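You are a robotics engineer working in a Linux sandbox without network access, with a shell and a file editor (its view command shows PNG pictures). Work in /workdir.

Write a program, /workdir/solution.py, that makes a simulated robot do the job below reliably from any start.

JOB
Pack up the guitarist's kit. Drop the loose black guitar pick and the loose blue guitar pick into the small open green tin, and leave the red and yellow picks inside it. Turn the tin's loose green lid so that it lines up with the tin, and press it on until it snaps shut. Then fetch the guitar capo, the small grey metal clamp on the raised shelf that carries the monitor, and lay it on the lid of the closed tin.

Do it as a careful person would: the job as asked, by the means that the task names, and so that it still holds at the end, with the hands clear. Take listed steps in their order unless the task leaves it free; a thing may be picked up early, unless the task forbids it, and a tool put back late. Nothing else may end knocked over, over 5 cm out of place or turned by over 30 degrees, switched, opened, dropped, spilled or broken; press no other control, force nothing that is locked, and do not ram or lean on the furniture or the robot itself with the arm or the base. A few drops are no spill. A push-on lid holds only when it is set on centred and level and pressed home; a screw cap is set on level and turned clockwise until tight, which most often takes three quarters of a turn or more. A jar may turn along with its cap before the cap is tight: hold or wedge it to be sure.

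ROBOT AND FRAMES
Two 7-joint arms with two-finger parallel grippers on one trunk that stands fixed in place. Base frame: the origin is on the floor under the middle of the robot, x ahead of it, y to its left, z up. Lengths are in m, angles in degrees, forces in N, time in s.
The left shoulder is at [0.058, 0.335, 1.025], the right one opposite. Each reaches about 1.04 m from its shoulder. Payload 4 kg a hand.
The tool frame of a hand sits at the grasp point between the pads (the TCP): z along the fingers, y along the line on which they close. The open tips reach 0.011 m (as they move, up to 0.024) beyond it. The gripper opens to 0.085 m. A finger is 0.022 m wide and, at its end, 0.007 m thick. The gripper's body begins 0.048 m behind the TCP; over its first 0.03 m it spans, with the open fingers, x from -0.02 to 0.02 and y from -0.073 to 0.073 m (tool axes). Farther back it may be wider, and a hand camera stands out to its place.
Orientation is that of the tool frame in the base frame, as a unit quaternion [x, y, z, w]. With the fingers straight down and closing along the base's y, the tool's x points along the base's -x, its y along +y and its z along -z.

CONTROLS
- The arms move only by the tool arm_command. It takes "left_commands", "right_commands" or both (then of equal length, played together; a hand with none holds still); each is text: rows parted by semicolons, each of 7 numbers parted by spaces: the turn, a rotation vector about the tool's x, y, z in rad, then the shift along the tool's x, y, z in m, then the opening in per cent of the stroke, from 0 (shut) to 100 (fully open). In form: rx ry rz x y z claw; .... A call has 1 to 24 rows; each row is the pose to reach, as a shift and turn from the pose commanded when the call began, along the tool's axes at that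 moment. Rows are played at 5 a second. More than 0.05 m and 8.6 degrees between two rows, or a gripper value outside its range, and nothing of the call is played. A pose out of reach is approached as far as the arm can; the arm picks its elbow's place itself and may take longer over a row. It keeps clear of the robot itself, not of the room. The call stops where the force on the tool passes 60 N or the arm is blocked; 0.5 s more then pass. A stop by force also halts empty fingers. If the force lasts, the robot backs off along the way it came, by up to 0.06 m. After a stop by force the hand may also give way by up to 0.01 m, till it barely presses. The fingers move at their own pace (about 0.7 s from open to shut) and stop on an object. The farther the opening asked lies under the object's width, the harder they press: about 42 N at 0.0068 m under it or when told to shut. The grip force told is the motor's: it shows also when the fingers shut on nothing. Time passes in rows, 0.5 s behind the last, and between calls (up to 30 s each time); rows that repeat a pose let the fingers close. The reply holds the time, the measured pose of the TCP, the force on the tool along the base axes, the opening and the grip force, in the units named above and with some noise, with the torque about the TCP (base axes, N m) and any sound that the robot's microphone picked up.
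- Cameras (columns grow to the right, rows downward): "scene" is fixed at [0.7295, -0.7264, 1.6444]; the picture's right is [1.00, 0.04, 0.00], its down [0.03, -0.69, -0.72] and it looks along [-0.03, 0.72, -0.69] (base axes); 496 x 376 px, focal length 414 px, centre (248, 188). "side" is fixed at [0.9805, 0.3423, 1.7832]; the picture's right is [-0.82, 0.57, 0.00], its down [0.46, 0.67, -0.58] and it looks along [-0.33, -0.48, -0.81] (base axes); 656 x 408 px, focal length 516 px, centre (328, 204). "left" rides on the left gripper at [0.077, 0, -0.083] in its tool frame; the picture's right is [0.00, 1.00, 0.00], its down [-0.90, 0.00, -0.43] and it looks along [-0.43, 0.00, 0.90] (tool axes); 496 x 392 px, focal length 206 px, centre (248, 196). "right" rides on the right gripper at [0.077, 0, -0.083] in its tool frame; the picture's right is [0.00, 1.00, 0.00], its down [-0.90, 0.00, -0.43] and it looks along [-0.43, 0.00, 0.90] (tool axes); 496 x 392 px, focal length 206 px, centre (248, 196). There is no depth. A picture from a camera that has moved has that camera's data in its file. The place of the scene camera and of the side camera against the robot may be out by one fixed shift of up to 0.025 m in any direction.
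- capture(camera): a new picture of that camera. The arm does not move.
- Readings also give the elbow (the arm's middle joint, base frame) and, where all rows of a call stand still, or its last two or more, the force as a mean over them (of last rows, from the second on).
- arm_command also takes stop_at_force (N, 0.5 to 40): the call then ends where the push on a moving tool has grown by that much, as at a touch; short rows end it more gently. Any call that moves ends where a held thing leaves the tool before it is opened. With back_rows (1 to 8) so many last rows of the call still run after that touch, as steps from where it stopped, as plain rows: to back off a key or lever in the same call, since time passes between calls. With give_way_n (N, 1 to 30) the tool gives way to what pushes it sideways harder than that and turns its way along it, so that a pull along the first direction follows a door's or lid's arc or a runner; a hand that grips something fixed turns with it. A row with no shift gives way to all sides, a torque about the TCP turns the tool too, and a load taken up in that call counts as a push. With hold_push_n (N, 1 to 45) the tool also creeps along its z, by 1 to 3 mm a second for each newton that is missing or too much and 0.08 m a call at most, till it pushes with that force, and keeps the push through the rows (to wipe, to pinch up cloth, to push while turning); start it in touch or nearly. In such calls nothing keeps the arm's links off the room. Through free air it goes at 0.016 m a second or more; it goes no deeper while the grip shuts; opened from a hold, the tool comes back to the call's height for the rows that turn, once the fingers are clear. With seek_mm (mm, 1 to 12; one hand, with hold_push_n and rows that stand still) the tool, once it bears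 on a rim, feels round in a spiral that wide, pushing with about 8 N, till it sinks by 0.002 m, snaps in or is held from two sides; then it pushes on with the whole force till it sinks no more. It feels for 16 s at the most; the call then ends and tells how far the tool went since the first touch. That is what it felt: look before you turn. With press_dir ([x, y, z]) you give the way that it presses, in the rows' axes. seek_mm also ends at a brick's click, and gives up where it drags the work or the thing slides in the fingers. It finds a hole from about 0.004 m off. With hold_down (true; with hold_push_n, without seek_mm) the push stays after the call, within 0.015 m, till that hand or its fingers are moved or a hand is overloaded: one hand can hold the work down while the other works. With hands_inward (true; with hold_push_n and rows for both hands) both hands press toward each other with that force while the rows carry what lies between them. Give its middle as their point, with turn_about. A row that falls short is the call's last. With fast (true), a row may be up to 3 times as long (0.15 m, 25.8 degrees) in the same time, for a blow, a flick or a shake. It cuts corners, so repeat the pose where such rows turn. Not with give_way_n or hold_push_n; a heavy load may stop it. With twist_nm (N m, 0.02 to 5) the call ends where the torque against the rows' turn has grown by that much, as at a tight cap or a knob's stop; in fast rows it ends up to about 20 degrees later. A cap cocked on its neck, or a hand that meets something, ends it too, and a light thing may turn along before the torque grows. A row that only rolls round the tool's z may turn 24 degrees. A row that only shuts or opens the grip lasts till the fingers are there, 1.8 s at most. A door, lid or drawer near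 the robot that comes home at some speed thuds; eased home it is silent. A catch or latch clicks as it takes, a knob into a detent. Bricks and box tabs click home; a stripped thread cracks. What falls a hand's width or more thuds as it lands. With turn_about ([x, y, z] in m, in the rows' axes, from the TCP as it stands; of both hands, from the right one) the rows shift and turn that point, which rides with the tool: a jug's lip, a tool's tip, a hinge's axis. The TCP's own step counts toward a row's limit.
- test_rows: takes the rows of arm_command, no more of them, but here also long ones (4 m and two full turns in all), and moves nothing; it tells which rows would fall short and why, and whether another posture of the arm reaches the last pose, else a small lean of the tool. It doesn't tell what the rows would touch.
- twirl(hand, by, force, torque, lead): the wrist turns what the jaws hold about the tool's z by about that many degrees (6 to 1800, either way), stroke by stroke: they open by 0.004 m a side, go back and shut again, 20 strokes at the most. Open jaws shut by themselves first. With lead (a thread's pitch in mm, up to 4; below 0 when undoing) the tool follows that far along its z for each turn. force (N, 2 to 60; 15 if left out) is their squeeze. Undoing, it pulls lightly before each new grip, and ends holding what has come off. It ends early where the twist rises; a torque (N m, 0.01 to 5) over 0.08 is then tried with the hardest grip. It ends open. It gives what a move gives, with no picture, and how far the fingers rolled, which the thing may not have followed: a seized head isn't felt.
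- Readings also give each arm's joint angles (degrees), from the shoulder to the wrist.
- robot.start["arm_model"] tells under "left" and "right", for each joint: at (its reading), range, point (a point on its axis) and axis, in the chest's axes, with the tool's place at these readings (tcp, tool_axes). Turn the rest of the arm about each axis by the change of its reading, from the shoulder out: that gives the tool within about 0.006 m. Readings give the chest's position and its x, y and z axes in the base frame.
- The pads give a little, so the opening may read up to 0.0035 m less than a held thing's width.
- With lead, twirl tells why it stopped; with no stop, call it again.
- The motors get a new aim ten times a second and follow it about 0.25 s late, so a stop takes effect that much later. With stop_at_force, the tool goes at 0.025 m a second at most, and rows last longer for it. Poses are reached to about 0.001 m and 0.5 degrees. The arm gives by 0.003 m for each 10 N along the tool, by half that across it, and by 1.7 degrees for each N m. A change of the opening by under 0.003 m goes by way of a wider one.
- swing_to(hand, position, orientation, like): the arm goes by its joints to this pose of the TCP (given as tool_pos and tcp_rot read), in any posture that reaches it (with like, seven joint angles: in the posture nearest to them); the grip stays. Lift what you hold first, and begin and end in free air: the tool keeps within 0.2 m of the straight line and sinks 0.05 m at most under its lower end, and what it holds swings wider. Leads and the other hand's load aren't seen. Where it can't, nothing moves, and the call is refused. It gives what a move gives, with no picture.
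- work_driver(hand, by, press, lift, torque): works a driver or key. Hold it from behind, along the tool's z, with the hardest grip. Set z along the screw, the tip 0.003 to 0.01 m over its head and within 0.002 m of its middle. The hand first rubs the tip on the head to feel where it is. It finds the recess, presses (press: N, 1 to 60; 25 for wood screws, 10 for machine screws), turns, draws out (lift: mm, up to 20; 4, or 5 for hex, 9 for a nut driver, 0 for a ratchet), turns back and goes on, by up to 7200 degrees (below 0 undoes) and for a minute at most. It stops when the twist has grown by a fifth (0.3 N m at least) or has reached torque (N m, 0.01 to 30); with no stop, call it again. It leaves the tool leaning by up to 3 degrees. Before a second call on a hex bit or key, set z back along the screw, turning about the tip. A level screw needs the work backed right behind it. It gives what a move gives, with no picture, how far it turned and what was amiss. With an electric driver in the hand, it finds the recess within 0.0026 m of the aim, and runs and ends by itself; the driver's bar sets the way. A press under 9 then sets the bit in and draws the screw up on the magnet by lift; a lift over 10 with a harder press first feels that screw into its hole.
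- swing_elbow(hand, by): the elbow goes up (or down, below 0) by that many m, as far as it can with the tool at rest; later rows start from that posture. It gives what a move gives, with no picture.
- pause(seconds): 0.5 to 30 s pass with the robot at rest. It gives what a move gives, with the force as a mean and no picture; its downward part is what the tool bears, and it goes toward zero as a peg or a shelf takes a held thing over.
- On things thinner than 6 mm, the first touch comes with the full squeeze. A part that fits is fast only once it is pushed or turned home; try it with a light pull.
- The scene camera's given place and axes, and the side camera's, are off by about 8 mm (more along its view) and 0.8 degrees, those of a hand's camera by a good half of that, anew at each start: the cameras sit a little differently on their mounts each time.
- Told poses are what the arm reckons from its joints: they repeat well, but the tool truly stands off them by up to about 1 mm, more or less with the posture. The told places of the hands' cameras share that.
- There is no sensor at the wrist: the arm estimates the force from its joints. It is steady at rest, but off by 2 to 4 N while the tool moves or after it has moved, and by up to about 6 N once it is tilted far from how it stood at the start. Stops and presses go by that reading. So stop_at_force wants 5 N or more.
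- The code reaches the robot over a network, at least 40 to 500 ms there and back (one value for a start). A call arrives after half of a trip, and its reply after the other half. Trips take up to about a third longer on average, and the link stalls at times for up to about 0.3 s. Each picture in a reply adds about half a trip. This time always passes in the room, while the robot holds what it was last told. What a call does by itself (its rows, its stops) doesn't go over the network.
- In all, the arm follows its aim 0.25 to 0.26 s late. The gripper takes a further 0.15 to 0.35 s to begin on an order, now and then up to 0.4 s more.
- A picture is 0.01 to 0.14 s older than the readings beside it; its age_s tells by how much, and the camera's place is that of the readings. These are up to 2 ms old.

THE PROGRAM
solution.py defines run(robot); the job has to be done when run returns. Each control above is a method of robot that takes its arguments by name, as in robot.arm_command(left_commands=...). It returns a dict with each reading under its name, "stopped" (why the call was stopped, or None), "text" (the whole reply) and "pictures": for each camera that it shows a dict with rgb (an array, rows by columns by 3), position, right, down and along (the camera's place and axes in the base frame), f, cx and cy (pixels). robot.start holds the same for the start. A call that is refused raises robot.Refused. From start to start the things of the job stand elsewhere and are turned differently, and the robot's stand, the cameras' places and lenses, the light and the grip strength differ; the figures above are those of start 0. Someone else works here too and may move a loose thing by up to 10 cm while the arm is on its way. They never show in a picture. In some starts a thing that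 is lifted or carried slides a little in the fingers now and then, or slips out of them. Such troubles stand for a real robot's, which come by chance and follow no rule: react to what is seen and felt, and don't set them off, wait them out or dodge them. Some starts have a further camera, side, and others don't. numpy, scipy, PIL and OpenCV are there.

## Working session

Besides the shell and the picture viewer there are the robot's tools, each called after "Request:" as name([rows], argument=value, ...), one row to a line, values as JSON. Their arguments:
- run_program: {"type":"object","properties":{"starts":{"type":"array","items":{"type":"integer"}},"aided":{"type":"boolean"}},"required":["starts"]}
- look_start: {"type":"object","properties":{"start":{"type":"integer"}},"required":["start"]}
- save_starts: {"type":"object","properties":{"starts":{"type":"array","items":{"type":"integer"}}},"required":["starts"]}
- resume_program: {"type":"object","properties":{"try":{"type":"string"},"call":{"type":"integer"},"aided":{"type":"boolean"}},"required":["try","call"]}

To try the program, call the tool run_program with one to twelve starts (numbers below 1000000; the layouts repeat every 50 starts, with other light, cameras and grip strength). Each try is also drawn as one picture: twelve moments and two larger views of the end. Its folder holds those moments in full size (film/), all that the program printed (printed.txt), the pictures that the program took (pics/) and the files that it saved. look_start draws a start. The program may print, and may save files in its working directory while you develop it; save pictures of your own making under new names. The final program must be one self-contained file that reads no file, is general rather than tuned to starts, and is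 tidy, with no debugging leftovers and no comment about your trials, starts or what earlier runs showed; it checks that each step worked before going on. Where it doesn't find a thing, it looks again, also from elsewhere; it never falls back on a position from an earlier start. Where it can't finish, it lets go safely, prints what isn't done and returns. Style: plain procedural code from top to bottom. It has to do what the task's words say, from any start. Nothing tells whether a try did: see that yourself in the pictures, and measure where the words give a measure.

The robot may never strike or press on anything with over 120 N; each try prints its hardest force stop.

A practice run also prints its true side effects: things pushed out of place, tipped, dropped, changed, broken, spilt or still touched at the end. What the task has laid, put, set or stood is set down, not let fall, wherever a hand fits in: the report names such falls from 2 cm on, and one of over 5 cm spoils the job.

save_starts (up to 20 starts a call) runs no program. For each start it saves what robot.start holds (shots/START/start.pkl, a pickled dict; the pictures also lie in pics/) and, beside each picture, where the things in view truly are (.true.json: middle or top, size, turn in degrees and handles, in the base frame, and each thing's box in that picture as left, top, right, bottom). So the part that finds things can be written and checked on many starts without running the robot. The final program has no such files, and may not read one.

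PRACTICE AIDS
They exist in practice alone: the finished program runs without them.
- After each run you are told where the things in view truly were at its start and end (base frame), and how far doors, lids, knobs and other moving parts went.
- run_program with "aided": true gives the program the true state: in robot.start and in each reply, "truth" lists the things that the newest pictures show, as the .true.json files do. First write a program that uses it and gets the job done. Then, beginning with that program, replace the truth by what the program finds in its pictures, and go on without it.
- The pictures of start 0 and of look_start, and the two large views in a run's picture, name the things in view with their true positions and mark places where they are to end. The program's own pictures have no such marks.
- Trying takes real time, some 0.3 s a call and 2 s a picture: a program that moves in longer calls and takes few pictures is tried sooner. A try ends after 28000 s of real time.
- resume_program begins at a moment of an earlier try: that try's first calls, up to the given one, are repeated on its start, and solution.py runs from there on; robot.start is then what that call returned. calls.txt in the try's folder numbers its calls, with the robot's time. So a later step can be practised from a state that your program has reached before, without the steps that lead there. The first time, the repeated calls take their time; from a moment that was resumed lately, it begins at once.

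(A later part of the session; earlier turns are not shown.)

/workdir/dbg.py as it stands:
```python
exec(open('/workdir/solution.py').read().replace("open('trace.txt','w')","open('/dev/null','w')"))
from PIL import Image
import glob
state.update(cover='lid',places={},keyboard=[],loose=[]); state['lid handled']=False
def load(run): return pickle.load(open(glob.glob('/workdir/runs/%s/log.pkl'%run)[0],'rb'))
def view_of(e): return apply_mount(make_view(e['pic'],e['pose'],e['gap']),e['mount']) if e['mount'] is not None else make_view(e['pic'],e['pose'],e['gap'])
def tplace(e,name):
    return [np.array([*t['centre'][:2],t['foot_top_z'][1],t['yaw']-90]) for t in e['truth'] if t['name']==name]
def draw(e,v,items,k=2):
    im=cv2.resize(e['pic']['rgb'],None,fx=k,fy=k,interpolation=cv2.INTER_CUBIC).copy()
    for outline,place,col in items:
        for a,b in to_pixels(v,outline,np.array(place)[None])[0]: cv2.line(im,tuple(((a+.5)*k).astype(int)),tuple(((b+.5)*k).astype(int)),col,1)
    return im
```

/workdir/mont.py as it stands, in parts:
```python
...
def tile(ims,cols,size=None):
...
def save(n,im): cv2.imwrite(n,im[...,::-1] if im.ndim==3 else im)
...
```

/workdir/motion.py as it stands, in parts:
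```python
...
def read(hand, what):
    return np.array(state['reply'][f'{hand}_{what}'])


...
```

Request:
run_program(starts=[54,60,61,62,63,64,65,66,67,68], aided=true)

```text
start 54: the program ran to its end; ended at 247 s after 138 calls; force stops 0; side effects: none; picture: runs/021_start54/film.png
truly, at the start (base frame, m): guitar pick middle [0.593, -0.007, 0.821], turned 127.0 degrees; pick tin middle [0.766, 0.043, 0.83], turned 180.0 degrees; guitar pick middle [0.581, 0.055, 0.821], turned -40.0 degrees; guitar capo middle [0.988, -0.258, 0.987], turned -93.0 degrees; tin lid middle [0.63, 0.25, 0.824], turned -90.0 degrees
truly, at the end (base frame, m): guitar pick middle [0.779, 0.032, 0.825], turned 178.0 degrees; pick tin middle [0.783, 0.034, 0.83], turned -170.0 degrees; guitar pick middle [0.781, 0.031, 0.826], turned -5.0 degrees; guitar capo middle [0.787, 0.035, 0.852], turned -74.0 degrees; tin lid middle [0.783, 0.034, 0.838], turned -170.0 degrees; gel wrist rest middle [0.596, -0.56, 0.828]; pop filter middle [0.378, -0.815, 1.02], turned to -0.0 degrees (shut 0.0, open -60.0); keypad zero key middle [0.71, -0.422, 0.827], slid to -0.0 (shut 0.0, open 0.002); keypad enter key middle [0.719, -0.467, 0.827], slid to -0.0 (shut 0.0, open 0.002); back arrow key middle [0.71, -0.353, 0.827], slid to -0.0 (shut 0.0, open 0.002); second ctrl key middle [0.71, -0.326, 0.827], slid to -0.0 (shut 0.0, open 0.002); second fn key middle [0.71, -0.303, 0.827], slid to -0.0 (shut 0.0, open 0.002); instant print middle [0.825, 0.522, 0.981], turned -86.0 degrees
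truly, parts that move: pop filter turns from 0 (shut) to -60 (open) degrees: -0 at the start, -0 to -0 on the way, -0 at the end; keypad dot key slides from 0 (shut) to 2 (open) mm: -0 at the start, -0 to -0 on the way, -0 at the end; keypad zero key slides from 0 (shut) to 2 (open) mm: -0 at the start, -0 to -0 on the way, -0 at the end; forward arrow key slides from 0 (shut) to 2 (open) mm: -0 at the start, -0 to -0 on the way, -0 at the end; down arrow key slides from 0 (shut) to 2 (open) mm: -0 at the start, -0 to -0 on the way, -0 at the end; keypad enter key slides from 0 (shut) to 2 (open) mm: -0 at the start, -0 to -0 on the way, -0 at the end; back arrow key slides from 0 (shut) to 2 (open) mm: -0 at the start, -0 to -0 on the way, -0 at the end; keypad three key slides from 0 (shut) to 2 (open) mm: -0 at the start, -0 to -0 on the way, -0 at the end
Done.

start 60: the program ran to its end; ended at 278 s after 133 calls; force stops 0; side effects: none; picture: runs/021_start60/film.png
truly, at the start (base frame, m): guitar pick middle [0.813, -0.067, 0.821], turned 39.0 degrees; pick tin middle [0.557, 0.021, 0.83], turned 97.0 degrees; guitar pick middle [0.774, -0.011, 0.821], turned -168.0 degrees; guitar capo middle [0.988, -0.308, 0.987], turned -93.0 degrees; tin lid middle [0.63, 0.2, 0.824], turned -90.0 degrees; guitar pick middle [0.538, 0.02, 0.825], turned -173.0 degrees; guitar pick middle [0.574, 0.025, 0.825], turned -173.0 degrees; alt key middle [0.71, -0.177, 0.827], slid to -0.0 (shut 0.0, open 0.002); fn key middle [0.71, -0.154, 0.827], slid to -0.0 (shut 0.0, open 0.002); ctrl key middle [0.71, -0.128, 0.827], slid to -0.0 (shut 0.0, open 0.002); space key middle [0.71, -0.243, 0.827], slid to -0.0 (shut 0.0, open 0.002); letter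 x key middle [0.728, -0.183, 0.827], slid to -0.0 (shut 0.0, open 0.002); letter z key middle [0.728, -0.165, 0.827], slid to -0.0 (shut 0.0, open 0.002); letter c key middle [0.728, -0.202, 0.827], slid to -0.0 (shut 0.0, open 0.002); letter v key middle [0.728, -0.22, 0.827], slid to -0.0 (shut 0.0, open 0.002)
truly, at the end (base frame, m): guitar pick middle [0.559, 0.022, 0.826], turned 37.0 degrees; pick tin middle [0.559, 0.021, 0.83], turned 99.0 degrees; guitar pick middle [0.558, 0.023, 0.827], turned -144.0 degrees; guitar capo middle [0.559, 0.026, 0.852], turned -45.0 degrees; tin lid middle [0.559, 0.021, 0.838], turned -81.0 degrees; gel wrist rest middle [0.596, -0.61, 0.828]; keypad zero key middle [0.71, -0.472, 0.827], slid to -0.0 (shut 0.0, open 0.002); forward arrow key middle [0.71, -0.44, 0.827], slid to -0.0 (shut 0.0, open 0.002); pop filter middle [0.378, -0.865, 1.02], turned to -0.0 degrees (shut 0.0, open -60.0); down arrow key middle [0.71, -0.421, 0.827], slid to -0.0 (shut 0.0, open 0.002); back arrow key middle [0.71, -0.403, 0.827], slid to -0.0 (shut 0.0, open 0.002); second ctrl key middle [0.71, -0.376, 0.827], slid to -0.0 (shut 0.0, open 0.002); keypad enter key middle [0.719, -0.517, 0.827], slid to -0.0 (shut 0.0, open 0.002); second fn key middle [0.71, -0.353, 0.827], slid to -0.0 (shut 0.0, open 0.002); keypad one key middle [0.728, -0.462, 0.827], slid to -0.0 (shut 0.0, open 0.002); up arrow key middle [0.728, -0.421, 0.827], slid to -0.0 (shut 0.0, open 0.002)
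truly, parts that move: alt key slides from 0 (shut) to 2 (open) mm: -0 at the start, -0 to -0 on the way, -0 at the end; fn key slides from 0 (shut) to 2 (open) mm: -0 at the start, -0 to -0 on the way, -0 at the end; ctrl key slides from 0 (shut) to 2 (open) mm: -0 at the start, -0 to -0 on the way, -0 at the end; space key slides from 0 (shut) to 2 (open) mm: -0 at the start, -0 to -0 on the way, -0 at the end; letter x key slides from 0 (shut) to 2 (open) mm: -0 at the start, -0 to -0 on the way, -0 at the end; letter z key slides from 0 (shut) to 2 (open) mm: -0 at the start, -0 to -0 on the way, -0 at the end; letter c key slides from 0 (shut) to 2 (open) mm: -0 at the start, -0 to -0 on the way, -0 at the end; letter v key slides from 0 (shut) to 2 (open) mm: -0 at the start, -0 to -0 on the way, -0 at the end
Done.

start 61: the program ran to its end; ended at 211 s after 104 calls; force stops 0; side effects: none; picture: runs/021_start61/film.png
truly, at the start (base frame, m): guitar pick middle [0.813, -0.052, 0.821], turned 179.0 degrees; pick tin middle [0.709, 0.066, 0.83], turned -5.0 degrees; guitar pick middle [0.609, 0.137, 0.821], turned 23.0 degrees; guitar capo middle [0.988, -0.308, 0.987], turned -93.0 degrees; tin lid middle [0.63, 0.2, 0.824], turned -90.0 degrees
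truly, at the end (base frame, m): guitar pick middle [0.714, 0.063, 0.826], turned -149.0 degrees; pick tin middle [0.715, 0.061, 0.83], turned -5.0 degrees; guitar pick middle [0.715, 0.064, 0.827], turned 31.0 degrees; guitar capo middle [0.719, 0.066, 0.852], turned -69.0 degrees; tin lid middle [0.715, 0.061, 0.838], turned 175.0 degrees; gel wrist rest middle [0.596, -0.61, 0.828]; pop filter middle [0.378, -0.865, 1.02], turned to -0.0 degrees (shut 0.0, open -60.0); keypad zero key middle [0.71, -0.472, 0.827], slid to -0.0 (shut 0.0, open 0.002); forward arrow key middle [0.71, -0.44, 0.827], slid to -0.0 (shut 0.0, open 0.002); keypad dot key middle [0.71, -0.499, 0.827], slid to -0.0 (shut 0.0, open 0.002); down arrow key middle [0.71, -0.421, 0.827], slid to -0.0 (shut 0.0, open 0.002); back arrow key middle [0.71, -0.403, 0.827], slid to -0.0 (shut 0.0, open 0.002); second ctrl key middle [0.71, -0.376, 0.827], slid to -0.0 (shut 0.0, open 0.002); keypad enter key middle [0.719, -0.517, 0.827], slid to -0.0 (shut 0.0, open 0.002); keypad one key middle [0.728, -0.462, 0.827], slid to -0.0 (shut 0.0, open 0.002); second fn key middle [0.71, -0.353, 0.827], slid to -0.0 (shut 0.0, open 0.002)
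truly, parts that move: forward arrow key slides from 0 (shut) to 2 (open) mm: -0 at the start, -0 to -0 on the way, -0 at the end; keypad zero key slides from 0 (shut) to 2 (open) mm: -0 at the start, -0 to -0 on the way, -0 at the end; down arrow key slides from 0 (shut) to 2 (open) mm: -0 at the start, -0 to -0 on the way, -0 at the end; back arrow key slides from 0 (shut) to 2 (open) mm: -0 at the start, -0 to -0 on the way, -0 at the end; keypad dot key slides from 0 (shut) to 2 (open) mm: -0 at the start, -0 to -0 on the way, -0 at the end; second ctrl key slides from 0 (shut) to 2 (open) mm: -0 at the start, -0 to -0 on the way, -0 at the end; pop filter turns from 0 (shut) to -60 (open) degrees: -0 at the start, -0 to -0 on the way, -0 at the end; second fn key slides from 0 (shut) to 2 (open) mm: -0 at the start, -0 to -0 on the way, -0 at the end
Done.

start 62: the program ran to its end; ended at 348 s after 170 calls; force stops 0; side effects: none; picture: runs/021_start62/film.png
truly, at the start (base frame, m): guitar pick middle [0.629, 0.037, 0.821], turned -67.0 degrees; pick tin middle [0.808, 0.072, 0.83], turned -103.0 degrees; guitar pick middle [0.798, -0.064, 0.821], turned 59.0 degrees; guitar capo middle [0.988, -0.308, 0.987], turned -93.0 degrees; tin lid middle [0.63, 0.2, 0.824], turned -90.0 degrees
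truly, at the end (base frame, m): guitar pick middle [0.812, 0.065, 0.825], turned -19.0 degrees; pick tin middle [0.811, 0.066, 0.83], turned -102.0 degrees; guitar pick middle [0.811, 0.066, 0.827], turned 29.0 degrees; guitar capo middle [0.814, 0.069, 0.852], turned -49.0 degrees; tin lid middle [0.811, 0.066, 0.838], turned -102.0 degrees; gel wrist rest middle [0.596, -0.61, 0.828]; keypad zero key middle [0.71, -0.472, 0.827], slid to -0.0 (shut 0.0, open 0.002); pop filter middle [0.378, -0.865, 1.02], turned to -0.0 degrees (shut 0.0, open -60.0); keypad enter key middle [0.719, -0.517, 0.827], slid to -0.0 (shut 0.0, open 0.002); second shift key middle [0.728, -0.364, 0.827], slid to -0.0 (shut 0.0, open 0.002); instant print middle [0.825, 0.472, 0.981], turned -86.0 degrees; enter key middle [0.746, -0.369, 0.827], slid to -0.0 (shut 0.0, open 0.002)
truly, parts that move: keypad zero key slides from 0 (shut) to 2 (open) mm: -0 at the start, -0 to -0 on the way, -0 at the end; second ctrl key slides from 0 (shut) to 2 (open) mm: -0 at the start, -0 to -0 on the way, -0 at the end; pop filter turns from 0 (shut) to -60 (open) degrees: -0 at the start, -0 to -0 on the way, -0 at the end; keypad enter key slides from 0 (shut) to 2 (open) mm: -0 at the start, -0 to -0 on the way, -0 at the end; menu key slides from 0 (shut) to 2 (open) mm: -0 at the start, -0 to -0 on the way, -0 at the end; second shift key slides from 0 (shut) to 2 (open) mm: -0 at the start, -0 to -0 on the way, -0 at the end; second alt key slides from 0 (shut) to 2 (open) mm: -0 at the start, -0 to -0 on the way, -0 at the end; input load knob turns from 0 (shut) to 270 (open) degrees: 190 at the start, 190 to 190 on the way, 190 at the end
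Done.

start 63: the program ran to its end; ended at 228 s after 108 calls; force stops 0; side effects: none; picture: runs/021_start63/film.png
truly, at the start (base frame, m): guitar pick middle [0.731, -0.128, 0.821], turned -126.0 degrees; pick tin middle [0.825, 0.004, 0.83], turned 95.0 degrees; guitar pick middle [0.83, 0.061, 0.821], turned 98.0 degrees; guitar capo middle [0.988, -0.358, 0.987], turned -93.0 degrees; tin lid middle [0.63, 0.15, 0.824], turned -90.0 degrees
truly, at the end (base frame, m): guitar pick middle [0.832, 0.0, 0.825], turned -156.0 degrees; pick tin middle [0.831, -0.002, 0.83], turned 96.0 degrees; guitar capo middle [0.835, 0.003, 0.853], turned -54.0 degrees; tin lid middle [0.832, -0.002, 0.839], turned -84.0 degrees; gel wrist rest middle [0.596, -0.66, 0.828]; second ctrl key middle [0.71, -0.426, 0.827], slid to -0.0 (shut 0.0, open 0.002); keypad zero key middle [0.71, -0.522, 0.827], slid to -0.0 (shut 0.0, open 0.002); second alt key middle [0.71, -0.359, 0.827], slid to -0.0 (shut 0.0, open 0.002); second shift key middle [0.728, -0.414, 0.827], slid to -0.0 (shut 0.0, open 0.002); keypad enter key middle [0.719, -0.567, 0.827], slid to -0.0 (shut 0.0, open 0.002); instant print middle [0.825, 0.422, 0.981], turned -86.0 degrees; comma key middle [0.728, -0.343, 0.827], slid to -0.0 (shut 0.0, open 0.002); enter key middle [0.746, -0.419, 0.827], slid to -0.0 (shut 0.0, open 0.002); space key middle [0.71, -0.293, 0.827], slid to -0.0 (shut 0.0, open 0.002); letter m key middle [0.728, -0.325, 0.827], slid to -0.0 (shut 0.0, open 0.002)
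truly, parts that move: second ctrl key slides from 0 (shut) to 2 (open) mm: -0 at the start, -0 to -0 on the way, -0 at the end; menu key slides from 0 (shut) to 2 (open) mm: -0 at the start, -0 to -0 on the way, -0 at the end; keypad zero key slides from 0 (shut) to 2 (open) mm: -0 at the start, -0 to -0 on the way, -0 at the end; second alt key slides from 0 (shut) to 2 (open) mm: -0 at the start, -0 to -0 on the way, -0 at the end; second shift key slides from 0 (shut) to 2 (open) mm: -0 at the start, -0 to -0 on the way, -0 at the end; keypad enter key slides from 0 (shut) to 2 (open) mm: -0 at the start, -0 to -0 on the way, -0 at the end; comma key slides from 0 (shut) to 2 (open) mm: -0 at the start, -0 to -0 on the way, -0 at the end; space key slides from 0 (shut) to 2 (open) mm: -0 at the start, -0 to -0 on the way, -0 at the end
Done.

start 64: the program ran to its end; ended at 181 s after 97 calls; force stops 0; side effects: none; picture: runs/021_start64/film.png
truly, at the start (base frame, m): guitar pick middle [0.512, -0.032, 0.821], turned 21.0 degrees; pick tin middle [0.597, 0.014, 0.83], turned 23.0 degrees; guitar pick middle [0.693, 0.04, 0.821], turned -131.0 degrees; guitar capo middle [0.988, -0.308, 0.987], turned -93.0 degrees; tin lid middle [0.63, 0.2, 0.824], turned -90.0 degrees; guitar pick middle [0.591, 0.032, 0.825], turned 113.0 degrees; guitar pick middle [0.605, -0.001, 0.825], turned 113.0 degrees
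truly, at the end (base frame, m): guitar pick middle [0.601, 0.01, 0.826], turned 33.0 degrees; pick tin middle [0.602, 0.011, 0.83], turned 22.0 degrees; guitar pick middle [0.601, 0.013, 0.827], turned -148.0 degrees; guitar capo middle [0.604, 0.016, 0.852], turned -64.0 degrees; tin lid middle [0.602, 0.011, 0.838], turned -158.0 degrees; gel wrist rest middle [0.596, -0.61, 0.828]; pop filter middle [0.378, -0.865, 1.02], turned to -0.0 degrees (shut 0.0, open -60.0); keypad zero key middle [0.71, -0.472, 0.827], slid to -0.0 (shut 0.0, open 0.002); forward arrow key middle [0.71, -0.44, 0.827], slid to -0.0 (shut 0.0, open 0.002); down arrow key middle [0.71, -0.421, 0.827], slid to -0.0 (shut 0.0, open 0.002); keypad dot key middle [0.71, -0.499, 0.827], slid to -0.0 (shut 0.0, open 0.002); back arrow key middle [0.71, -0.403, 0.827], slid to -0.0 (shut 0.0, open 0.002); second ctrl key middle [0.71, -0.376, 0.827], slid to -0.0 (shut 0.0, open 0.002); keypad enter key middle [0.719, -0.517, 0.827], slid to -0.0 (shut 0.0, open 0.002); second fn key middle [0.71, -0.353, 0.827], slid to -0.0 (shut 0.0, open 0.002); keypad one key middle [0.728, -0.462, 0.827], slid to -0.0 (shut 0.0, open 0.002)
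truly, parts that move: forward arrow key slides from 0 (shut) to 2 (open) mm: -0 at the start, -0 to -0 on the way, -0 at the end; keypad zero key slides from 0 (shut) to 2 (open) mm: -0 at the start, -0 to -0 on the way, -0 at the end; down arrow key slides from 0 (shut) to 2 (open) mm: -0 at the start, -0 to -0 on the way, -0 at the end; back arrow key slides from 0 (shut) to 2 (open) mm: -0 at the start, -0 to -0 on the way, -0 at the end; keypad dot key slides from 0 (shut) to 2 (open) mm: -0 at the start, -0 to -0 on the way, -0 at the end; second ctrl key slides from 0 (shut) to 2 (open) mm: -0 at the start, -0 to -0 on the way, -0 at the end; second fn key slides from 0 (shut) to 2 (open) mm: -0 at the start, -0 to -0 on the way, -0 at the end; pop filter turns from 0 (shut) to -60 (open) degrees: -0 at the start, -0 to -0 on the way, -0 at the end
Done.

start 65: the program ran to its end; ended at 179 s after 99 calls; force stops 0; side effects: none; picture: runs/021_start65/film.png
truly, at the start (base frame, m): guitar pick middle [0.527, -0.073, 0.821], turned 178.0 degrees; pick tin middle [0.629, -0.061, 0.83], turned 2.0 degrees; guitar pick middle [0.716, -0.129, 0.821], turned -118.0 degrees; guitar capo middle [0.988, -0.358, 0.987], turned -93.0 degrees; tin lid middle [0.63, 0.15, 0.824], turned -90.0 degrees; guitar pick middle [0.631, -0.078, 0.825], turned 92.0 degrees; guitar pick middle [0.63, -0.042, 0.825], turned 92.0 degrees; fn key middle [0.71, -0.203, 0.827], slid to -0.0 (shut 0.0, open 0.002); alt key middle [0.71, -0.226, 0.827], slid to -0.0 (shut 0.0, open 0.002); ctrl key middle [0.71, -0.178, 0.827], slid to -0.0 (shut 0.0, open 0.002)
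truly, at the end (base frame, m): guitar pick middle [0.631, -0.064, 0.826], turned -155.0 degrees; pick tin middle [0.633, -0.066, 0.83], turned 2.0 degrees; guitar pick middle [0.632, -0.065, 0.827], turned -154.0 degrees; guitar capo middle [0.638, -0.062, 0.853], turned -74.0 degrees; tin lid middle [0.634, -0.066, 0.839], turned -178.0 degrees; gel wrist rest middle [0.596, -0.659, 0.828]; back arrow key middle [0.71, -0.453, 0.827], slid to -0.0 (shut 0.0, open 0.002); down arrow key middle [0.71, -0.471, 0.827], slid to -0.0 (shut 0.0, open 0.002); second ctrl key middle [0.71, -0.425, 0.827], slid to -0.0 (shut 0.0, open 0.002); second fn key middle [0.71, -0.403, 0.827], slid to -0.0 (shut 0.0, open 0.002); keypad zero key middle [0.71, -0.521, 0.827], slid to -0.0 (shut 0.0, open 0.002); menu key middle [0.71, -0.382, 0.827], slid to -0.0 (shut 0.0, open 0.002); second alt key middle [0.71, -0.359, 0.827], slid to -0.0 (shut 0.0, open 0.002); second shift key middle [0.728, -0.414, 0.827], slid to -0.0 (shut 0.0, open 0.002); keypad enter key middle [0.719, -0.567, 0.827], slid to -0.0 (shut 0.0, open 0.002); slash key middle [0.728, -0.38, 0.827], slid to -0.0 (shut 0.0, open 0.002)
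truly, parts that move: fn key slides from 0 (shut) to 2 (open) mm: -0 at the start, -0 to -0 on the way, -0 at the end; alt key slides from 0 (shut) to 2 (open) mm: -0 at the start, -0 to -0 on the way, -0 at the end; ctrl key slides from 0 (shut) to 2 (open) mm: -0 at the start, -0 to -0 on the way, -0 at the end; back arrow key slides from 0 (shut) to 2 (open) mm: -0 at the start, -0 to -0 on the way, -0 at the end; down arrow key slides from 0 (shut) to 2 (open) mm: -0 at the start, -0 to -0 on the way, -0 at the end; second ctrl key slides from 0 (shut) to 2 (open) mm: -0 at the start, -0 to -0 on the way, -0 at the end; forward arrow key slides from 0 (shut) to 2 (open) mm: -0 at the start, -0 to -0 on the way, -0 at the end; second fn key slides from 0 (shut) to 2 (open) mm: -0 at the start, -0 to -0 on the way, -0 at the end
Done.

start 66: the program ran to its end; ended at 169 s after 93 calls; force stops 0; side effects: none; picture: runs/021_start66/film.png
truly, at the start (base frame, m): guitar pick middle [0.775, 0.161, 0.821], turned 131.0 degrees; pick tin middle [0.532, 0.055, 0.83], turned 51.0 degrees; guitar pick middle [0.726, 0.378, 0.821], turned 156.0 degrees; guitar capo middle [0.988, -0.308, 0.987], turned -93.0 degrees; tin lid middle [0.63, 0.2, 0.824], turned -90.0 degrees; guitar pick middle [0.518, 0.068, 0.825], turned 141.0 degrees; guitar pick middle [0.546, 0.046, 0.825], turned 141.0 degrees
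truly, at the end (base frame, m): guitar pick middle [0.538, 0.054, 0.826], turned 150.0 degrees; pick tin middle [0.538, 0.055, 0.83], turned 51.0 degrees; guitar pick middle [0.537, 0.057, 0.827], turned 150.0 degrees; guitar capo middle [0.538, 0.057, 0.853], turned -39.0 degrees; tin lid middle [0.539, 0.055, 0.839], turned -129.0 degrees; gel wrist rest middle [0.596, -0.61, 0.828]; pop filter middle [0.378, -0.865, 1.02], turned to -0.0 degrees (shut 0.0, open -60.0); keypad zero key middle [0.71, -0.472, 0.827], slid to -0.0 (shut 0.0, open 0.002); forward arrow key middle [0.71, -0.44, 0.827], slid to -0.0 (shut 0.0, open 0.002); keypad dot key middle [0.71, -0.499, 0.827], slid to -0.0 (shut 0.0, open 0.002); down arrow key middle [0.71, -0.421, 0.827], slid to -0.0 (shut 0.0, open 0.002); back arrow key middle [0.71, -0.403, 0.827], slid to -0.0 (shut 0.0, open 0.002); second ctrl key middle [0.71, -0.376, 0.827], slid to -0.0 (shut 0.0, open 0.002); keypad enter key middle [0.719, -0.517, 0.827], slid to -0.0 (shut 0.0, open 0.002); second fn key middle [0.71, -0.353, 0.827], slid to -0.0 (shut 0.0, open 0.002); menu key middle [0.71, -0.332, 0.827], slid to -0.0 (shut 0.0, open 0.002)
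truly, parts that move: down arrow key slides from 0 (shut) to 2 (open) mm: -0 at the start, -0 to -0 on the way, -0 at the end; keypad zero key slides from 0 (shut) to 2 (open) mm: -0 at the start, -0 to -0 on the way, -0 at the end; back arrow key slides from 0 (shut) to 2 (open) mm: -0 at the start, -0 to -0 on the way, -0 at the end; second ctrl key slides from 0 (shut) to 2 (open) mm: -0 at the start, -0 to -0 on the way, -0 at the end; second fn key slides from 0 (shut) to 2 (open) mm: -0 at the start, -0 to -0 on the way, -0 at the end; pop filter turns from 0 (shut) to -60 (open) degrees: -0 at the start, -0 to -0 on the way, -0 at the end; keypad enter key slides from 0 (shut) to 2 (open) mm: -0 at the start, -0 to -0 on the way, -0 at the end; up arrow key slides from 0 (shut) to 2 (open) mm: -0 at the start, -0 to -0 on the way, -0 at the end
Done.

start 67: the program ran to its end; ended at 202 s after 97 calls; force stops 0; side effects: none; picture: runs/021_start67/film.png
truly, at the start (base frame, m): guitar pick middle [0.675, 0.014, 0.821], turned 49.0 degrees; pick tin middle [0.753, -0.007, 0.83], turned 15.0 degrees; guitar pick middle [0.552, -0.002, 0.821], turned -177.0 degrees; guitar capo middle [0.988, -0.358, 0.987], turned -93.0 degrees; tin lid middle [0.63, 0.15, 0.824], turned -90.0 degrees; fn key middle [0.71, -0.204, 0.827], slid to -0.0 (shut 0.0, open 0.002); alt key middle [0.71, -0.227, 0.827], slid to -0.0 (shut 0.0, open 0.002); ctrl key middle [0.71, -0.178, 0.827], slid to -0.0 (shut 0.0, open 0.002)
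truly, at the end (base frame, m): guitar pick middle [0.756, -0.008, 0.826], turned 25.0 degrees; pick tin middle [0.759, -0.009, 0.83], turned 15.0 degrees; guitar pick middle [0.757, -0.009, 0.827], turned -155.0 degrees; guitar capo middle [0.762, -0.006, 0.852], turned -74.0 degrees; tin lid middle [0.759, -0.009, 0.838], turned -165.0 degrees; gel wrist rest middle [0.596, -0.66, 0.828]; back arrow key middle [0.71, -0.453, 0.827], slid to -0.0 (shut 0.0, open 0.002); down arrow key middle [0.71, -0.471, 0.827], slid to -0.0 (shut 0.0, open 0.002); forward arrow key middle [0.71, -0.49, 0.827], slid to -0.0 (shut 0.0, open 0.002); second ctrl key middle [0.71, -0.426, 0.827], slid to -0.0 (shut 0.0, open 0.002); second fn key middle [0.71, -0.403, 0.827], slid to -0.0 (shut 0.0, open 0.002); keypad zero key middle [0.71, -0.522, 0.827], slid to -0.0 (shut 0.0, open 0.002); menu key middle [0.71, -0.382, 0.827], slid to -0.0 (shut 0.0, open 0.002); keypad dot key middle [0.71, -0.549, 0.827], slid to -0.0 (shut 0.0, open 0.002); second alt key middle [0.71, -0.359, 0.827], slid to -0.0 (shut 0.0, open 0.002); up arrow key middle [0.728, -0.471, 0.827], slid to -0.0 (shut 0.0, open 0.002)
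truly, parts that move: fn key slides from 0 (shut) to 2 (open) mm: -0 at the start, -0 to -0 on the way, -0 at the end; alt key slides from 0 (shut) to 2 (open) mm: -0 at the start, -0 to -0 on the way, -0 at the end; ctrl key slides from 0 (shut) to 2 (open) mm: -0 at the start, -0 to -0 on the way, -0 at the end; back arrow key slides from 0 (shut) to 2 (open) mm: -0 at the start, -0 to -0 on the way, -0 at the end; down arrow key slides from 0 (shut) to 2 (open) mm: -0 at the start, -0 to -0 on the way, -0 at the end; second ctrl key slides from 0 (shut) to 2 (open) mm: -0 at the start, -0 to -0 on the way, -0 at the end; forward arrow key slides from 0 (shut) to 2 (open) mm: -0 at the start, -0 to -0 on the way, -0 at the end; second fn key slides from 0 (shut) to 2 (open) mm: -0 at the start, -0 to -0 on the way, -0 at the end
Done.

start 68: the program ran to its end; ended at 195 s after 98 calls; force stops 0; side effects: none; picture: runs/021_start68/film.png
truly, at the start (base frame, m): guitar pick middle [0.526, 0.045, 0.821], turned -107.0 degrees; pick tin middle [0.734, 0.073, 0.83], turned 38.0 degrees; guitar pick middle [0.686, 0.304, 0.821], turned -17.0 degrees; guitar capo middle [0.988, -0.308, 0.987], turned -93.0 degrees; tin lid middle [0.63, 0.2, 0.824], turned -90.0 degrees
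truly, at the end (base frame, m): guitar pick middle [0.74, 0.074, 0.826], turned -149.0 degrees; pick tin middle [0.742, 0.074, 0.83], turned 38.0 degrees; guitar pick middle [0.741, 0.074, 0.827], turned -22.0 degrees; guitar capo middle [0.74, 0.079, 0.852], turned -54.0 degrees; tin lid middle [0.742, 0.074, 0.838], turned -142.0 degrees; gel wrist rest middle [0.596, -0.61, 0.828]; pop filter middle [0.378, -0.865, 1.02], turned to -0.0 degrees (shut 0.0, open -60.0); keypad enter key middle [0.719, -0.517, 0.827], slid to -0.0 (shut 0.0, open 0.002); second fn key middle [0.71, -0.353, 0.827], slid to -0.0 (shut 0.0, open 0.002); menu key middle [0.71, -0.332, 0.827], slid to -0.0 (shut 0.0, open 0.002); second shift key middle [0.728, -0.364, 0.827], slid to -0.0 (shut 0.0, open 0.002); second alt key middle [0.71, -0.309, 0.827], slid to -0.0 (shut 0.0, open 0.002); instant print middle [0.825, 0.472, 0.981], turned -86.0 degrees; slash key middle [0.728, -0.33, 0.827], slid to -0.0 (shut 0.0, open 0.002); enter key middle [0.746, -0.369, 0.827], slid to -0.0 (shut 0.0, open 0.002)
truly, parts that move: keypad zero key slides from 0 (shut) to 2 (open) mm: -0 at the start, -0 to -0 on the way, -0 at the end; second ctrl key slides from 0 (shut) to 2 (open) mm: -0 at the start, -0 to -0 on the way, -0 at the end; second fn key slides from 0 (shut) to 2 (open) mm: -0 at the start, -0 to -0 on the way, -0 at the end; pop filter turns from 0 (shut) to -60 (open) degrees: -0 at the start, -0 to -0 on the way, -0 at the end; keypad enter key slides from 0 (shut) to 2 (open) mm: -0 at the start, -0 to -0 on the way, -0 at the end; menu key slides from 0 (shut) to 2 (open) mm: -0 at the start, -0 to -0 on the way, -0 at the end; second shift key slides from 0 (shut) to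 2 (open) mm: -0 at the start, -0 to -0 on the way, -0 at the end; second alt key slides from 0 (shut) to 2 (open) mm: -0 at the start, -0 to -0 on the way, -0 at the end
Done.
```

```bash
cd /workdir; ./sm.py '021*'; grep -vE ' t=|^LOOK' runs/021_start63/trace.txt | cut -c1-130 | head -40; ls runs/021_start63 runs/021_start63/film
```

```text
021_start54 t=247 looks 28 pbla- pbla- pbla+ c+ pblu- pblu+ c+ L0 N L0 N L snap+ Sh C C laid+ | Done.
021_start60 t=278 looks 25 pbla+ c+ pblu- pblu- pblu- pblu- pblu+ c+ L snap+ Sh C laid+ | Done.
021_start61 t=211 looks 22 pbla+ c+ pblu+ c+ L snap+ Sh C laid+ | Done.
021_start62 t=348 looks 30 pbla+ c+ pblu- pblu- pblu- pblu- pblu- pblu- pblu- pblu- pblu+ c+ L snap+ Sh C laid+ | Done.
021_start63 t=228 looks 23 pbla+ c+ pblu+ c+ L snap+ Sh C C laid+ | Done.
021_start64 t=181 looks 20 pbla+ c+ pblu+ c+ L snap+ Sh C laid+ | Done.
021_start65 t=179 looks 21 pbla+ c+ pblu- pblu+ c+ L snap+ Sh C laid+ | Done.
021_start66 t=169 looks 21 pbla+ c+ pblu+ c+ L snap+ Sh C laid+ | Done.
021_start67 t=202 looks 20 pbla+ c+ pblu+ c+ L snap+ Sh C laid+ | Done.
021_start68 t=195 looks 21 pbla+ c+ pblu+ c+ L snap+ Sh C laid+ | Done.
MOUNT left [ 0.0048 -0.0019 -0.0023 -0.225 ]
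MOUNT right [ 0.007  -0.0009 -0.0007  0.75  ]
   saw tin [0.829  0.0037 0.84   5.    ] off [ 4.  -0.3] z 0.0 turn 0.0 tilt 0
   saw lid [0.6287 0.1483 0.828  0.3125] off [-1.3 -1.7] z 1.0 turn 0.3 tilt 0
   saw black [  0.7322  -0.1283   0.8212 143.25  ] off [ 1.2 -0.3] z 0.2 turn -0.8 tilt 0
   saw blue [0.833  0.0619 0.8212 8.    ] off [3.  0.9] z 0.2 turn 0.0 tilt 0
KEYBOARD []
   saw black [  0.7314  -0.1274   0.8212 143.75  ] off [0.4 0.6] z 0.2 turn -0.2 tilt 0
PINCH black ('right', 0, -90, 17) True
   saw blue [0.831  0.0619 0.8212 7.625 ] off [1.  0.9] z 0.2 turn -0.4 tilt 0
   saw tin [0.8264 0.0047 0.84   5.125 ] off [1.4 0.7] z 0.0 turn 0.1 tilt 0
CARRIED black True
   saw tin [0.8259 0.0061 0.84   5.1562] off [0.9 1.1] z 0.0 turn 0.2 tilt 0
   saw blue [0.8311 0.0621 0.8212 8.25  ] off [1.1 1.1] z 0.2 turn 0.2 tilt 0
INTIN [(2.04, 'black'), (1.24, 'black'), (2.37, 'blue')]
   saw tin [0.8238 0.0044 0.84   5.4688] off [-1.2 -0.6] z 0.0 turn 0.5 tilt 0
   saw blue [0.8284 0.0602 0.8212 8.25  ] off [-1.6 -0.8] z 0.2 turn 0.2 tilt 0
   saw blue [0.8284 0.0604 0.8212 7.5   ] off [-1.6 -0.6] z 0.2 turn -0.5 tilt 0
   saw blue [0.8307 0.0609 0.8212 8.25  ] off [ 0.7 -0.1] z 0.2 turn 0.2 tilt 0
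PINCH blue ('right', 1, -90, 49) True
   saw tin [0.827  0.0019 0.84   5.2188] off [2.  0.9] z 0.0 turn -0.8 tilt 0
CARRIED blue True
   saw tin [0.8266 0.0019 0.84   5.625 ] off [1.6 0.9] z 0.0 turn -0.4 tilt 0
INTIN [(1.26, 'blue'), (1.26, 'blue')]
LID ('left', np.float64(0.3125), np.float64(5.625), 32)
   saw tin [0.8254 0.001  0.84   5.4688] off [0.4 0. ] z 0.0 turn -0.5 tilt 0
   saw lid [0.6294 0.1494 0.828  0.    ] off [-0.6 -0.6] z 1.0 turn 0.0 tilt 0
   saw lid [ 0.7256 -0.0073  0.8607  4.7188] off [-0.4 -0.3] z -0.3 turn -0.3 tilt 0
   saw tin [0.8242 0.0003 0.84   6.4062] off [-0.8 -0.7] z 0.0 turn 0.4 tilt 0
SNAP True
   saw closed tin [ 0.8302 -0.0028  0.842   5.625 ] off [-0.8 -0.8] z -1.0 turn -0.4 tilt 0
SEARCH capo None
CAPO [ 0.9909 -0.361   0.991  -2.8125] ('right', 0, 55)
   saw capo [  0.9767  -0.3891   0.991  352.875 ] off [-0.3 -3.1] z -9.0 turn -1.1 tilt 2
CAPO [  0.9767  -0.3891   0.991  352.875 ] ('right', 0, 55)
   saw capo [  0.977   -0.3893   0.991  353.4375] off [-0.  -3.3] z -9.0 turn -0.6 tilt 2
   saw closed tin [0.8353 0.001  0.842  6.0938] off [4.3 3. ] z -1.0 turn 0.1 tilt 0
LAID True
   saw capo [ 0.8352  0.0017  0.858  35.9375] off [ 0.2 -1.3] z -8.0 turn -0.1 tilt 2
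runs/021_start63:
calls.txt
film
film.png
log.pkl
pics
printed.txt
solution.py
trace.txt

runs/021_start63/film:
00_0s.png
01_18s.png
02_29s.png
03_63s.png
04_81s.png
05_94s.png
06_113s.png
07_129s.png
08_153s.png
09_181s.png
10_203s.png
11_228s.png
```

```bash
cd /workdir; python3 - <<'E'
exec(open('/workdir/dbg.py').read())
from mont import tile
L=load('021_start63')
for i,e in enumerate(L):
    if i>=6: print(i,e['tag'],[tuple(t['centre']) for t in e['truth'] if t['name']=='guitar pick'])
ims=[L[i]['pic']['rgb'] for i in (8,13,14,17)]
Image.fromarray(tile(ims,2)).save('v/a.png')
E
```

```text
6 pinch [(0.731, -0.128, 0.821), (0.83, 0.061, 0.821)]
7 bring_to_tin [(0.827, 0.004, 0.851), (0.83, 0.061, 0.821), (0.842, 0.007, 0.825), (0.806, 0.004, 0.825)]
8 stow_pick [(0.825, 0.006, 0.825), (0.83, 0.061, 0.821), (0.841, 0.008, 0.825), (0.806, 0.005, 0.825)]
9 pinch [(0.825, 0.006, 0.825), (0.83, 0.061, 0.821), (0.806, 0.005, 0.825), (0.841, 0.008, 0.825)]
10 pinch [(0.826, 0.005, 0.825), (0.83, 0.061, 0.821), (0.806, 0.004, 0.825), (0.842, 0.007, 0.825)]
11 pinch [(0.826, 0.005, 0.825), (0.83, 0.061, 0.821), (0.806, 0.003, 0.825), (0.842, 0.007, 0.825)]
12 bring_to_tin [(0.826, 0.003, 0.825), (0.826, 0.009, 0.851), (0.806, 0.002, 0.825), (0.842, 0.005, 0.825)]
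13 stow_pick [(0.826, 0.003, 0.825), (0.829, 0.007, 0.827), (0.806, 0.002, 0.825), (0.842, 0.005, 0.825)]
14 inspect [(0.826, 0.003, 0.825), (0.829, 0.007, 0.827), (0.842, 0.005, 0.825), (0.806, 0.002, 0.825)]
15 inspect [(0.826, 0.003, 0.825), (0.829, 0.007, 0.827), (0.806, 0.002, 0.825), (0.842, 0.005, 0.825)]
16 bring_lid [(0.826, 0.003, 0.825), (0.829, 0.007, 0.827), (0.806, 0.002, 0.825), (0.842, 0.005, 0.825)]
17 inspect [(0.832, 0.0, 0.825), (0.834, 0.004, 0.827), (0.812, -0.001, 0.825), (0.848, 0.002, 0.825)]
18 search_capo [(0.832, 0.0, 0.825), (0.834, 0.004, 0.827)]
19 take_capo [(0.832, 0.0, 0.825), (0.834, 0.004, 0.827)]
20 take_capo [(0.832, 0.0, 0.825), (0.834, 0.004, 0.827)]
21 bring_capo [(0.832, 0.0, 0.825), (0.834, 0.004, 0.827), (0.812, -0.001, 0.825)]
22 lay_capo [(0.832, 0.0, 0.825), (0.834, 0.004, 0.827), (0.812, -0.001, 0.825), (0.848, 0.002, 0.825)]
```

View /workdir/v/a.png

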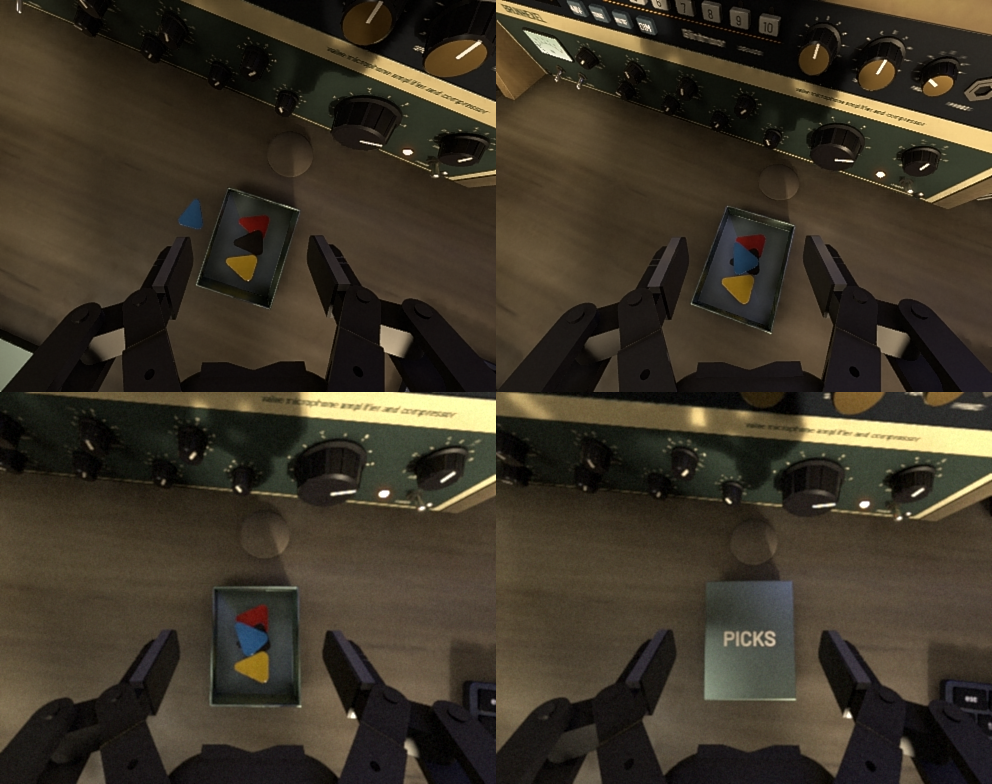

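```bash
cd /workdir; grep -A34 -m1 NUDGE runs/021_start54/trace.txt | cut -c1-140; echo; grep -A200 -m1 'CARRIED' runs/021_start62/trace.txt | grep -E 'saw blue|PINCH|TOUCH' | cut -c1-130 | head -32; grep -c 'KEYBOARD \[\]' runs/02*/trace.txt | grep ':1'
```

```text
NUDGE (-7, 'left', -1, -90, 20)
  l t=133 [0.7677 0.0017 0.8974] -0 20 err [-0.3 -1.3  0.6] F [0.0, 0.3, 0.3] g 0.0853 0.1   
LOOK 15 left inspect
   saw tin [  0.766    0.0426   0.84   -90.4688] off [ 0.  -0.4] z 0.0 turn -0.5 tilt 0
  l t=137 [0.7646 0.0806 0.8878] -173 20 err [ -0.7 -39.6   5.4] F [1.5, -1.8, -0.2] g 0.0195 0.1   
  l t=138 [0.7645 0.0839 0.8874] 180 20 err [ -4.  -42.5   5. ] F [1.9, -0.8, -1.0] g 0.0195 0.0   
  l t=141 [0.7645 0.0839 0.8574] 180 20 err [ -3.5 -41.6   5. ] F [1.0, -0.3, -1.1] g 0.0195 0.1   {'stop_at_force': 5}
  l t=142 [0.7645 0.0839 0.8974] 180 20 err [ -5.1 -42.2   5.2] F [1.4, -0.3, -1.4] g 0.0195 0.0   
  l t=144 [0.7645 0.0839 0.8974] 180 20 err [ -5.7 -41.6   4.3] F [1.5, -2.2, -1.1] g 0.0853 0.2   
LOOK 16 left inspect
   saw tin [  0.7679   0.042    0.84   -91.5625] off [ 1.9 -1. ] z 0.0 turn -1.6 tilt 0
LID None
NUDGE (-7, 'left', -1, 90, 20)
  l t=150 [0.7711 0.0819 0.8974] -2 20 err [-11.  -35.3   4.6] F [-1.2, 1.2, -1.0] g 0.0853 0.1   
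  l t=151 [0.7711 0.0819 0.8974] -2 20 err [-10.9 -35.    4.4] F [-0.3, -0.8, -0.8] g 0.0853 0.0   
LOOK 17 left inspect
   saw tin [  0.7668   0.043    0.84   -90.3125] off [0.8 0. ] z 0.0 turn -0.3 tilt 0
  l t=153 [0.7799 0.118  0.8874] -0 20 err [-40.  -40.2   4.1] F [1.5, -0.4, 0.2] g 0.0201 0.2   
  l t=156 [0.7799 0.118  0.8574] -0 20 err [-39.2 -39.9   3.8] F [-0.1, 0.3, -0.5] g 0.0201 0.0   {'stop_at_force': 5}
  l t=158 [0.7799 0.118  0.8574] -0 20 err [-38.8 -39.2   6. ] F [-0.9, 2.3, 0.4] g 0.0068 29.4   
  l t=160 [0.7634 0.0824 0.8574] -7 20 err [-15.1 -20.8   8.8] F [1.1, -2.2, 2.4] g 0.0 20.1 TOUCH  {'stop_at_force': 10}
  l t=161 [0.7483 0.0616 0.8662] 44 21 err [0.1 0.9 0.3] F [-0.1, -0.4, 2.5] g 0.0155 0.1   
  l t=162 [0.7483 0.0616 0.9062] 44 21 err [ 0.4  1.1 -1. ] F [0.6, 2.3, -0.6] g 0.0161 0.0   
  l t=164 [0.7483 0.0616 0.9062] 44 20 err [ 0.8  0.8 -1.3] F [1.3, 0.1, 0.3] g 0.0853 0.1   
LOOK 18 left inspect
   saw tin [  0.7774   0.0352   0.84   -80.1562] off [ 1.4 -0.8] z 0.0 turn -0.2 tilt 0
LID ('left', np.float64(-0.3125), np.float64(-80.15625), 37)
  l t=168 [0.7769 0.0383 0.89  ] -80 37 err [-0.1  0.7 -0.4] F [2.9, -0.2, -0.3] g 0.0853 0.0   
  l t=169 [0.7769 0.0383 0.8732] -80 37 err [ 0.6  0.6 -0.2] F [1.9, -1.7, -1.3] g 0.0853 0.1   
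LOOK 19 left inspect
   saw tin [  0.7785   0.036    0.84   -80.625 ] off [ 2.5 -0. ] z 0.0 turn -0.6 tilt 0
  l t=170 [0.7769 0.0383 0.89  ] -80 37 err [-0.5  0.7 -0.9] F [1.7, -2.3, -0.4] g 0.0853 0.1   
  l t=174 [0.627  0.2495 0.89  ] -0 37 err [0.4 1.  0.2] F [1.9, 0.9, 0.3] g 0.0853 0.0   
  l t=174 [0.627  0.2495 0.8762] -0 37 err [-0.   0.8 -0.6] F [0.8, 0.4, -0.7] g 0.0853 0.0   
LOOK 20 left inspect

   saw blue [  0.7986  -0.064    0.8212 -31.25  ] off [0.6 0. ] z 0.2 turn -0.2 tilt 0
   saw blue [  0.7981  -0.0635   0.8212 -30.25  ] off [0.1 0.5] z 0.2 turn 0.8 tilt 0
PINCH blue ('right', 0, 90, 23) False
   saw blue [  0.8002  -0.0677   0.8212 -38.625 ] off [0.2 0.3] z 0.2 turn 0.4 tilt 0
PINCH blue ('right', 0, 90, 29) False
   saw blue [  0.8012  -0.0734   0.8212 -49.625 ] off [0.2 0.6] z 0.2 turn 0.4 tilt 0
   saw blue [  0.801   -0.074    0.8212 -49.75  ] off [-0.  0.] z 0.2 turn 0.2 tilt 0
PINCH blue ('right', 0, 90, 23) False
   saw blue [  0.8004  -0.0752   0.8212 -54.75  ] off [ 0.4 -0.2] z 0.2 turn 0.2 tilt 0
  r t=135 [ 0.8016 -0.077   0.8406] 35 23 err [-0.3  2.   4.5] F [0.3, -0.8, 1.9] g 0.0323 0.0 TOUCH  {'stop_at_force': 5}
PINCH blue ('right', 0, 90, 23) False
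   saw blue [  0.8007  -0.0758   0.8212 -56.375 ] off [1.7 1.2] z 0.2 turn -0.4 tilt 0
  l t=158 [ 0.7967 -0.0693  0.841 ] -33 29 err [0.4 0.7 6.3] F [-0.6, 0.1, 1.8] g 0.0283 0.3 TOUCH  {'stop_at_force': 5}
PINCH blue ('left', 2, 90, 29) False
   saw blue [  0.8012  -0.0739   0.8212 -55.125 ] off [1.2 1.1] z 0.2 turn -0.1 tilt 0
  l t=170 [ 0.7969 -0.067   0.841 ] -31 29 err [-0.3 -0.5  6.4] F [-0.4, 1.1, 0.8] g 0.0283 0.5 TOUCH  {'stop_at_force': 5}
PINCH blue ('left', 2, 90, 29) False
   saw blue [  0.8006  -0.0749   0.8212 -58.625 ] off [0.6 0.1] z 0.2 turn 0.4 tilt 0
PINCH blue ('right', 0, 90, 23) False
   saw blue [  0.799   -0.0803   0.8212 -64.25  ] off [-1.  -1.3] z 0.2 turn -0.2 tilt 0
PINCH blue ('right', 2, 90, 35) False
   saw blue [  0.8058  -0.0749   0.8212 -67.    ] off [-1.2 -1.9] z 0.2 turn 0.0 tilt 0
   saw blue [  0.8072  -0.0736   0.8212 -67.25  ] off [ 0.2 -0.6] z 0.2 turn -0.2 tilt 0
  r t=229 [ 0.8076 -0.0734  0.8406] 23 23 err [ 0.7 -0.4  4.5] F [-0.2, -0.7, 1.3] g 0.0319 0.1 TOUCH  {'stop_at_force': 5}
PINCH blue ('right', 0, 90, 23) True
  l t=294 [0.8138 0.0684 0.8664] -12 22 err [-0.7 -1.1  4. ] F [-2.5, 0.5, 1.3] g 0.0 34.6 TOUCH  {'stop_at_force': 5}
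  r t=338 [0.7925 0.0498 0.8561] 40 55 err [ 0.2 -0.6  4.8] F [0.4, -0.1, 2.5] g 0.0739 43.9 TOUCH  {'stop_at_force': 5}
runs/020_start56/trace.txt:1
runs/020_start57/trace.txt:1
runs/021_start63/trace.txt:1
runs/021_start68/trace.txt:1
```

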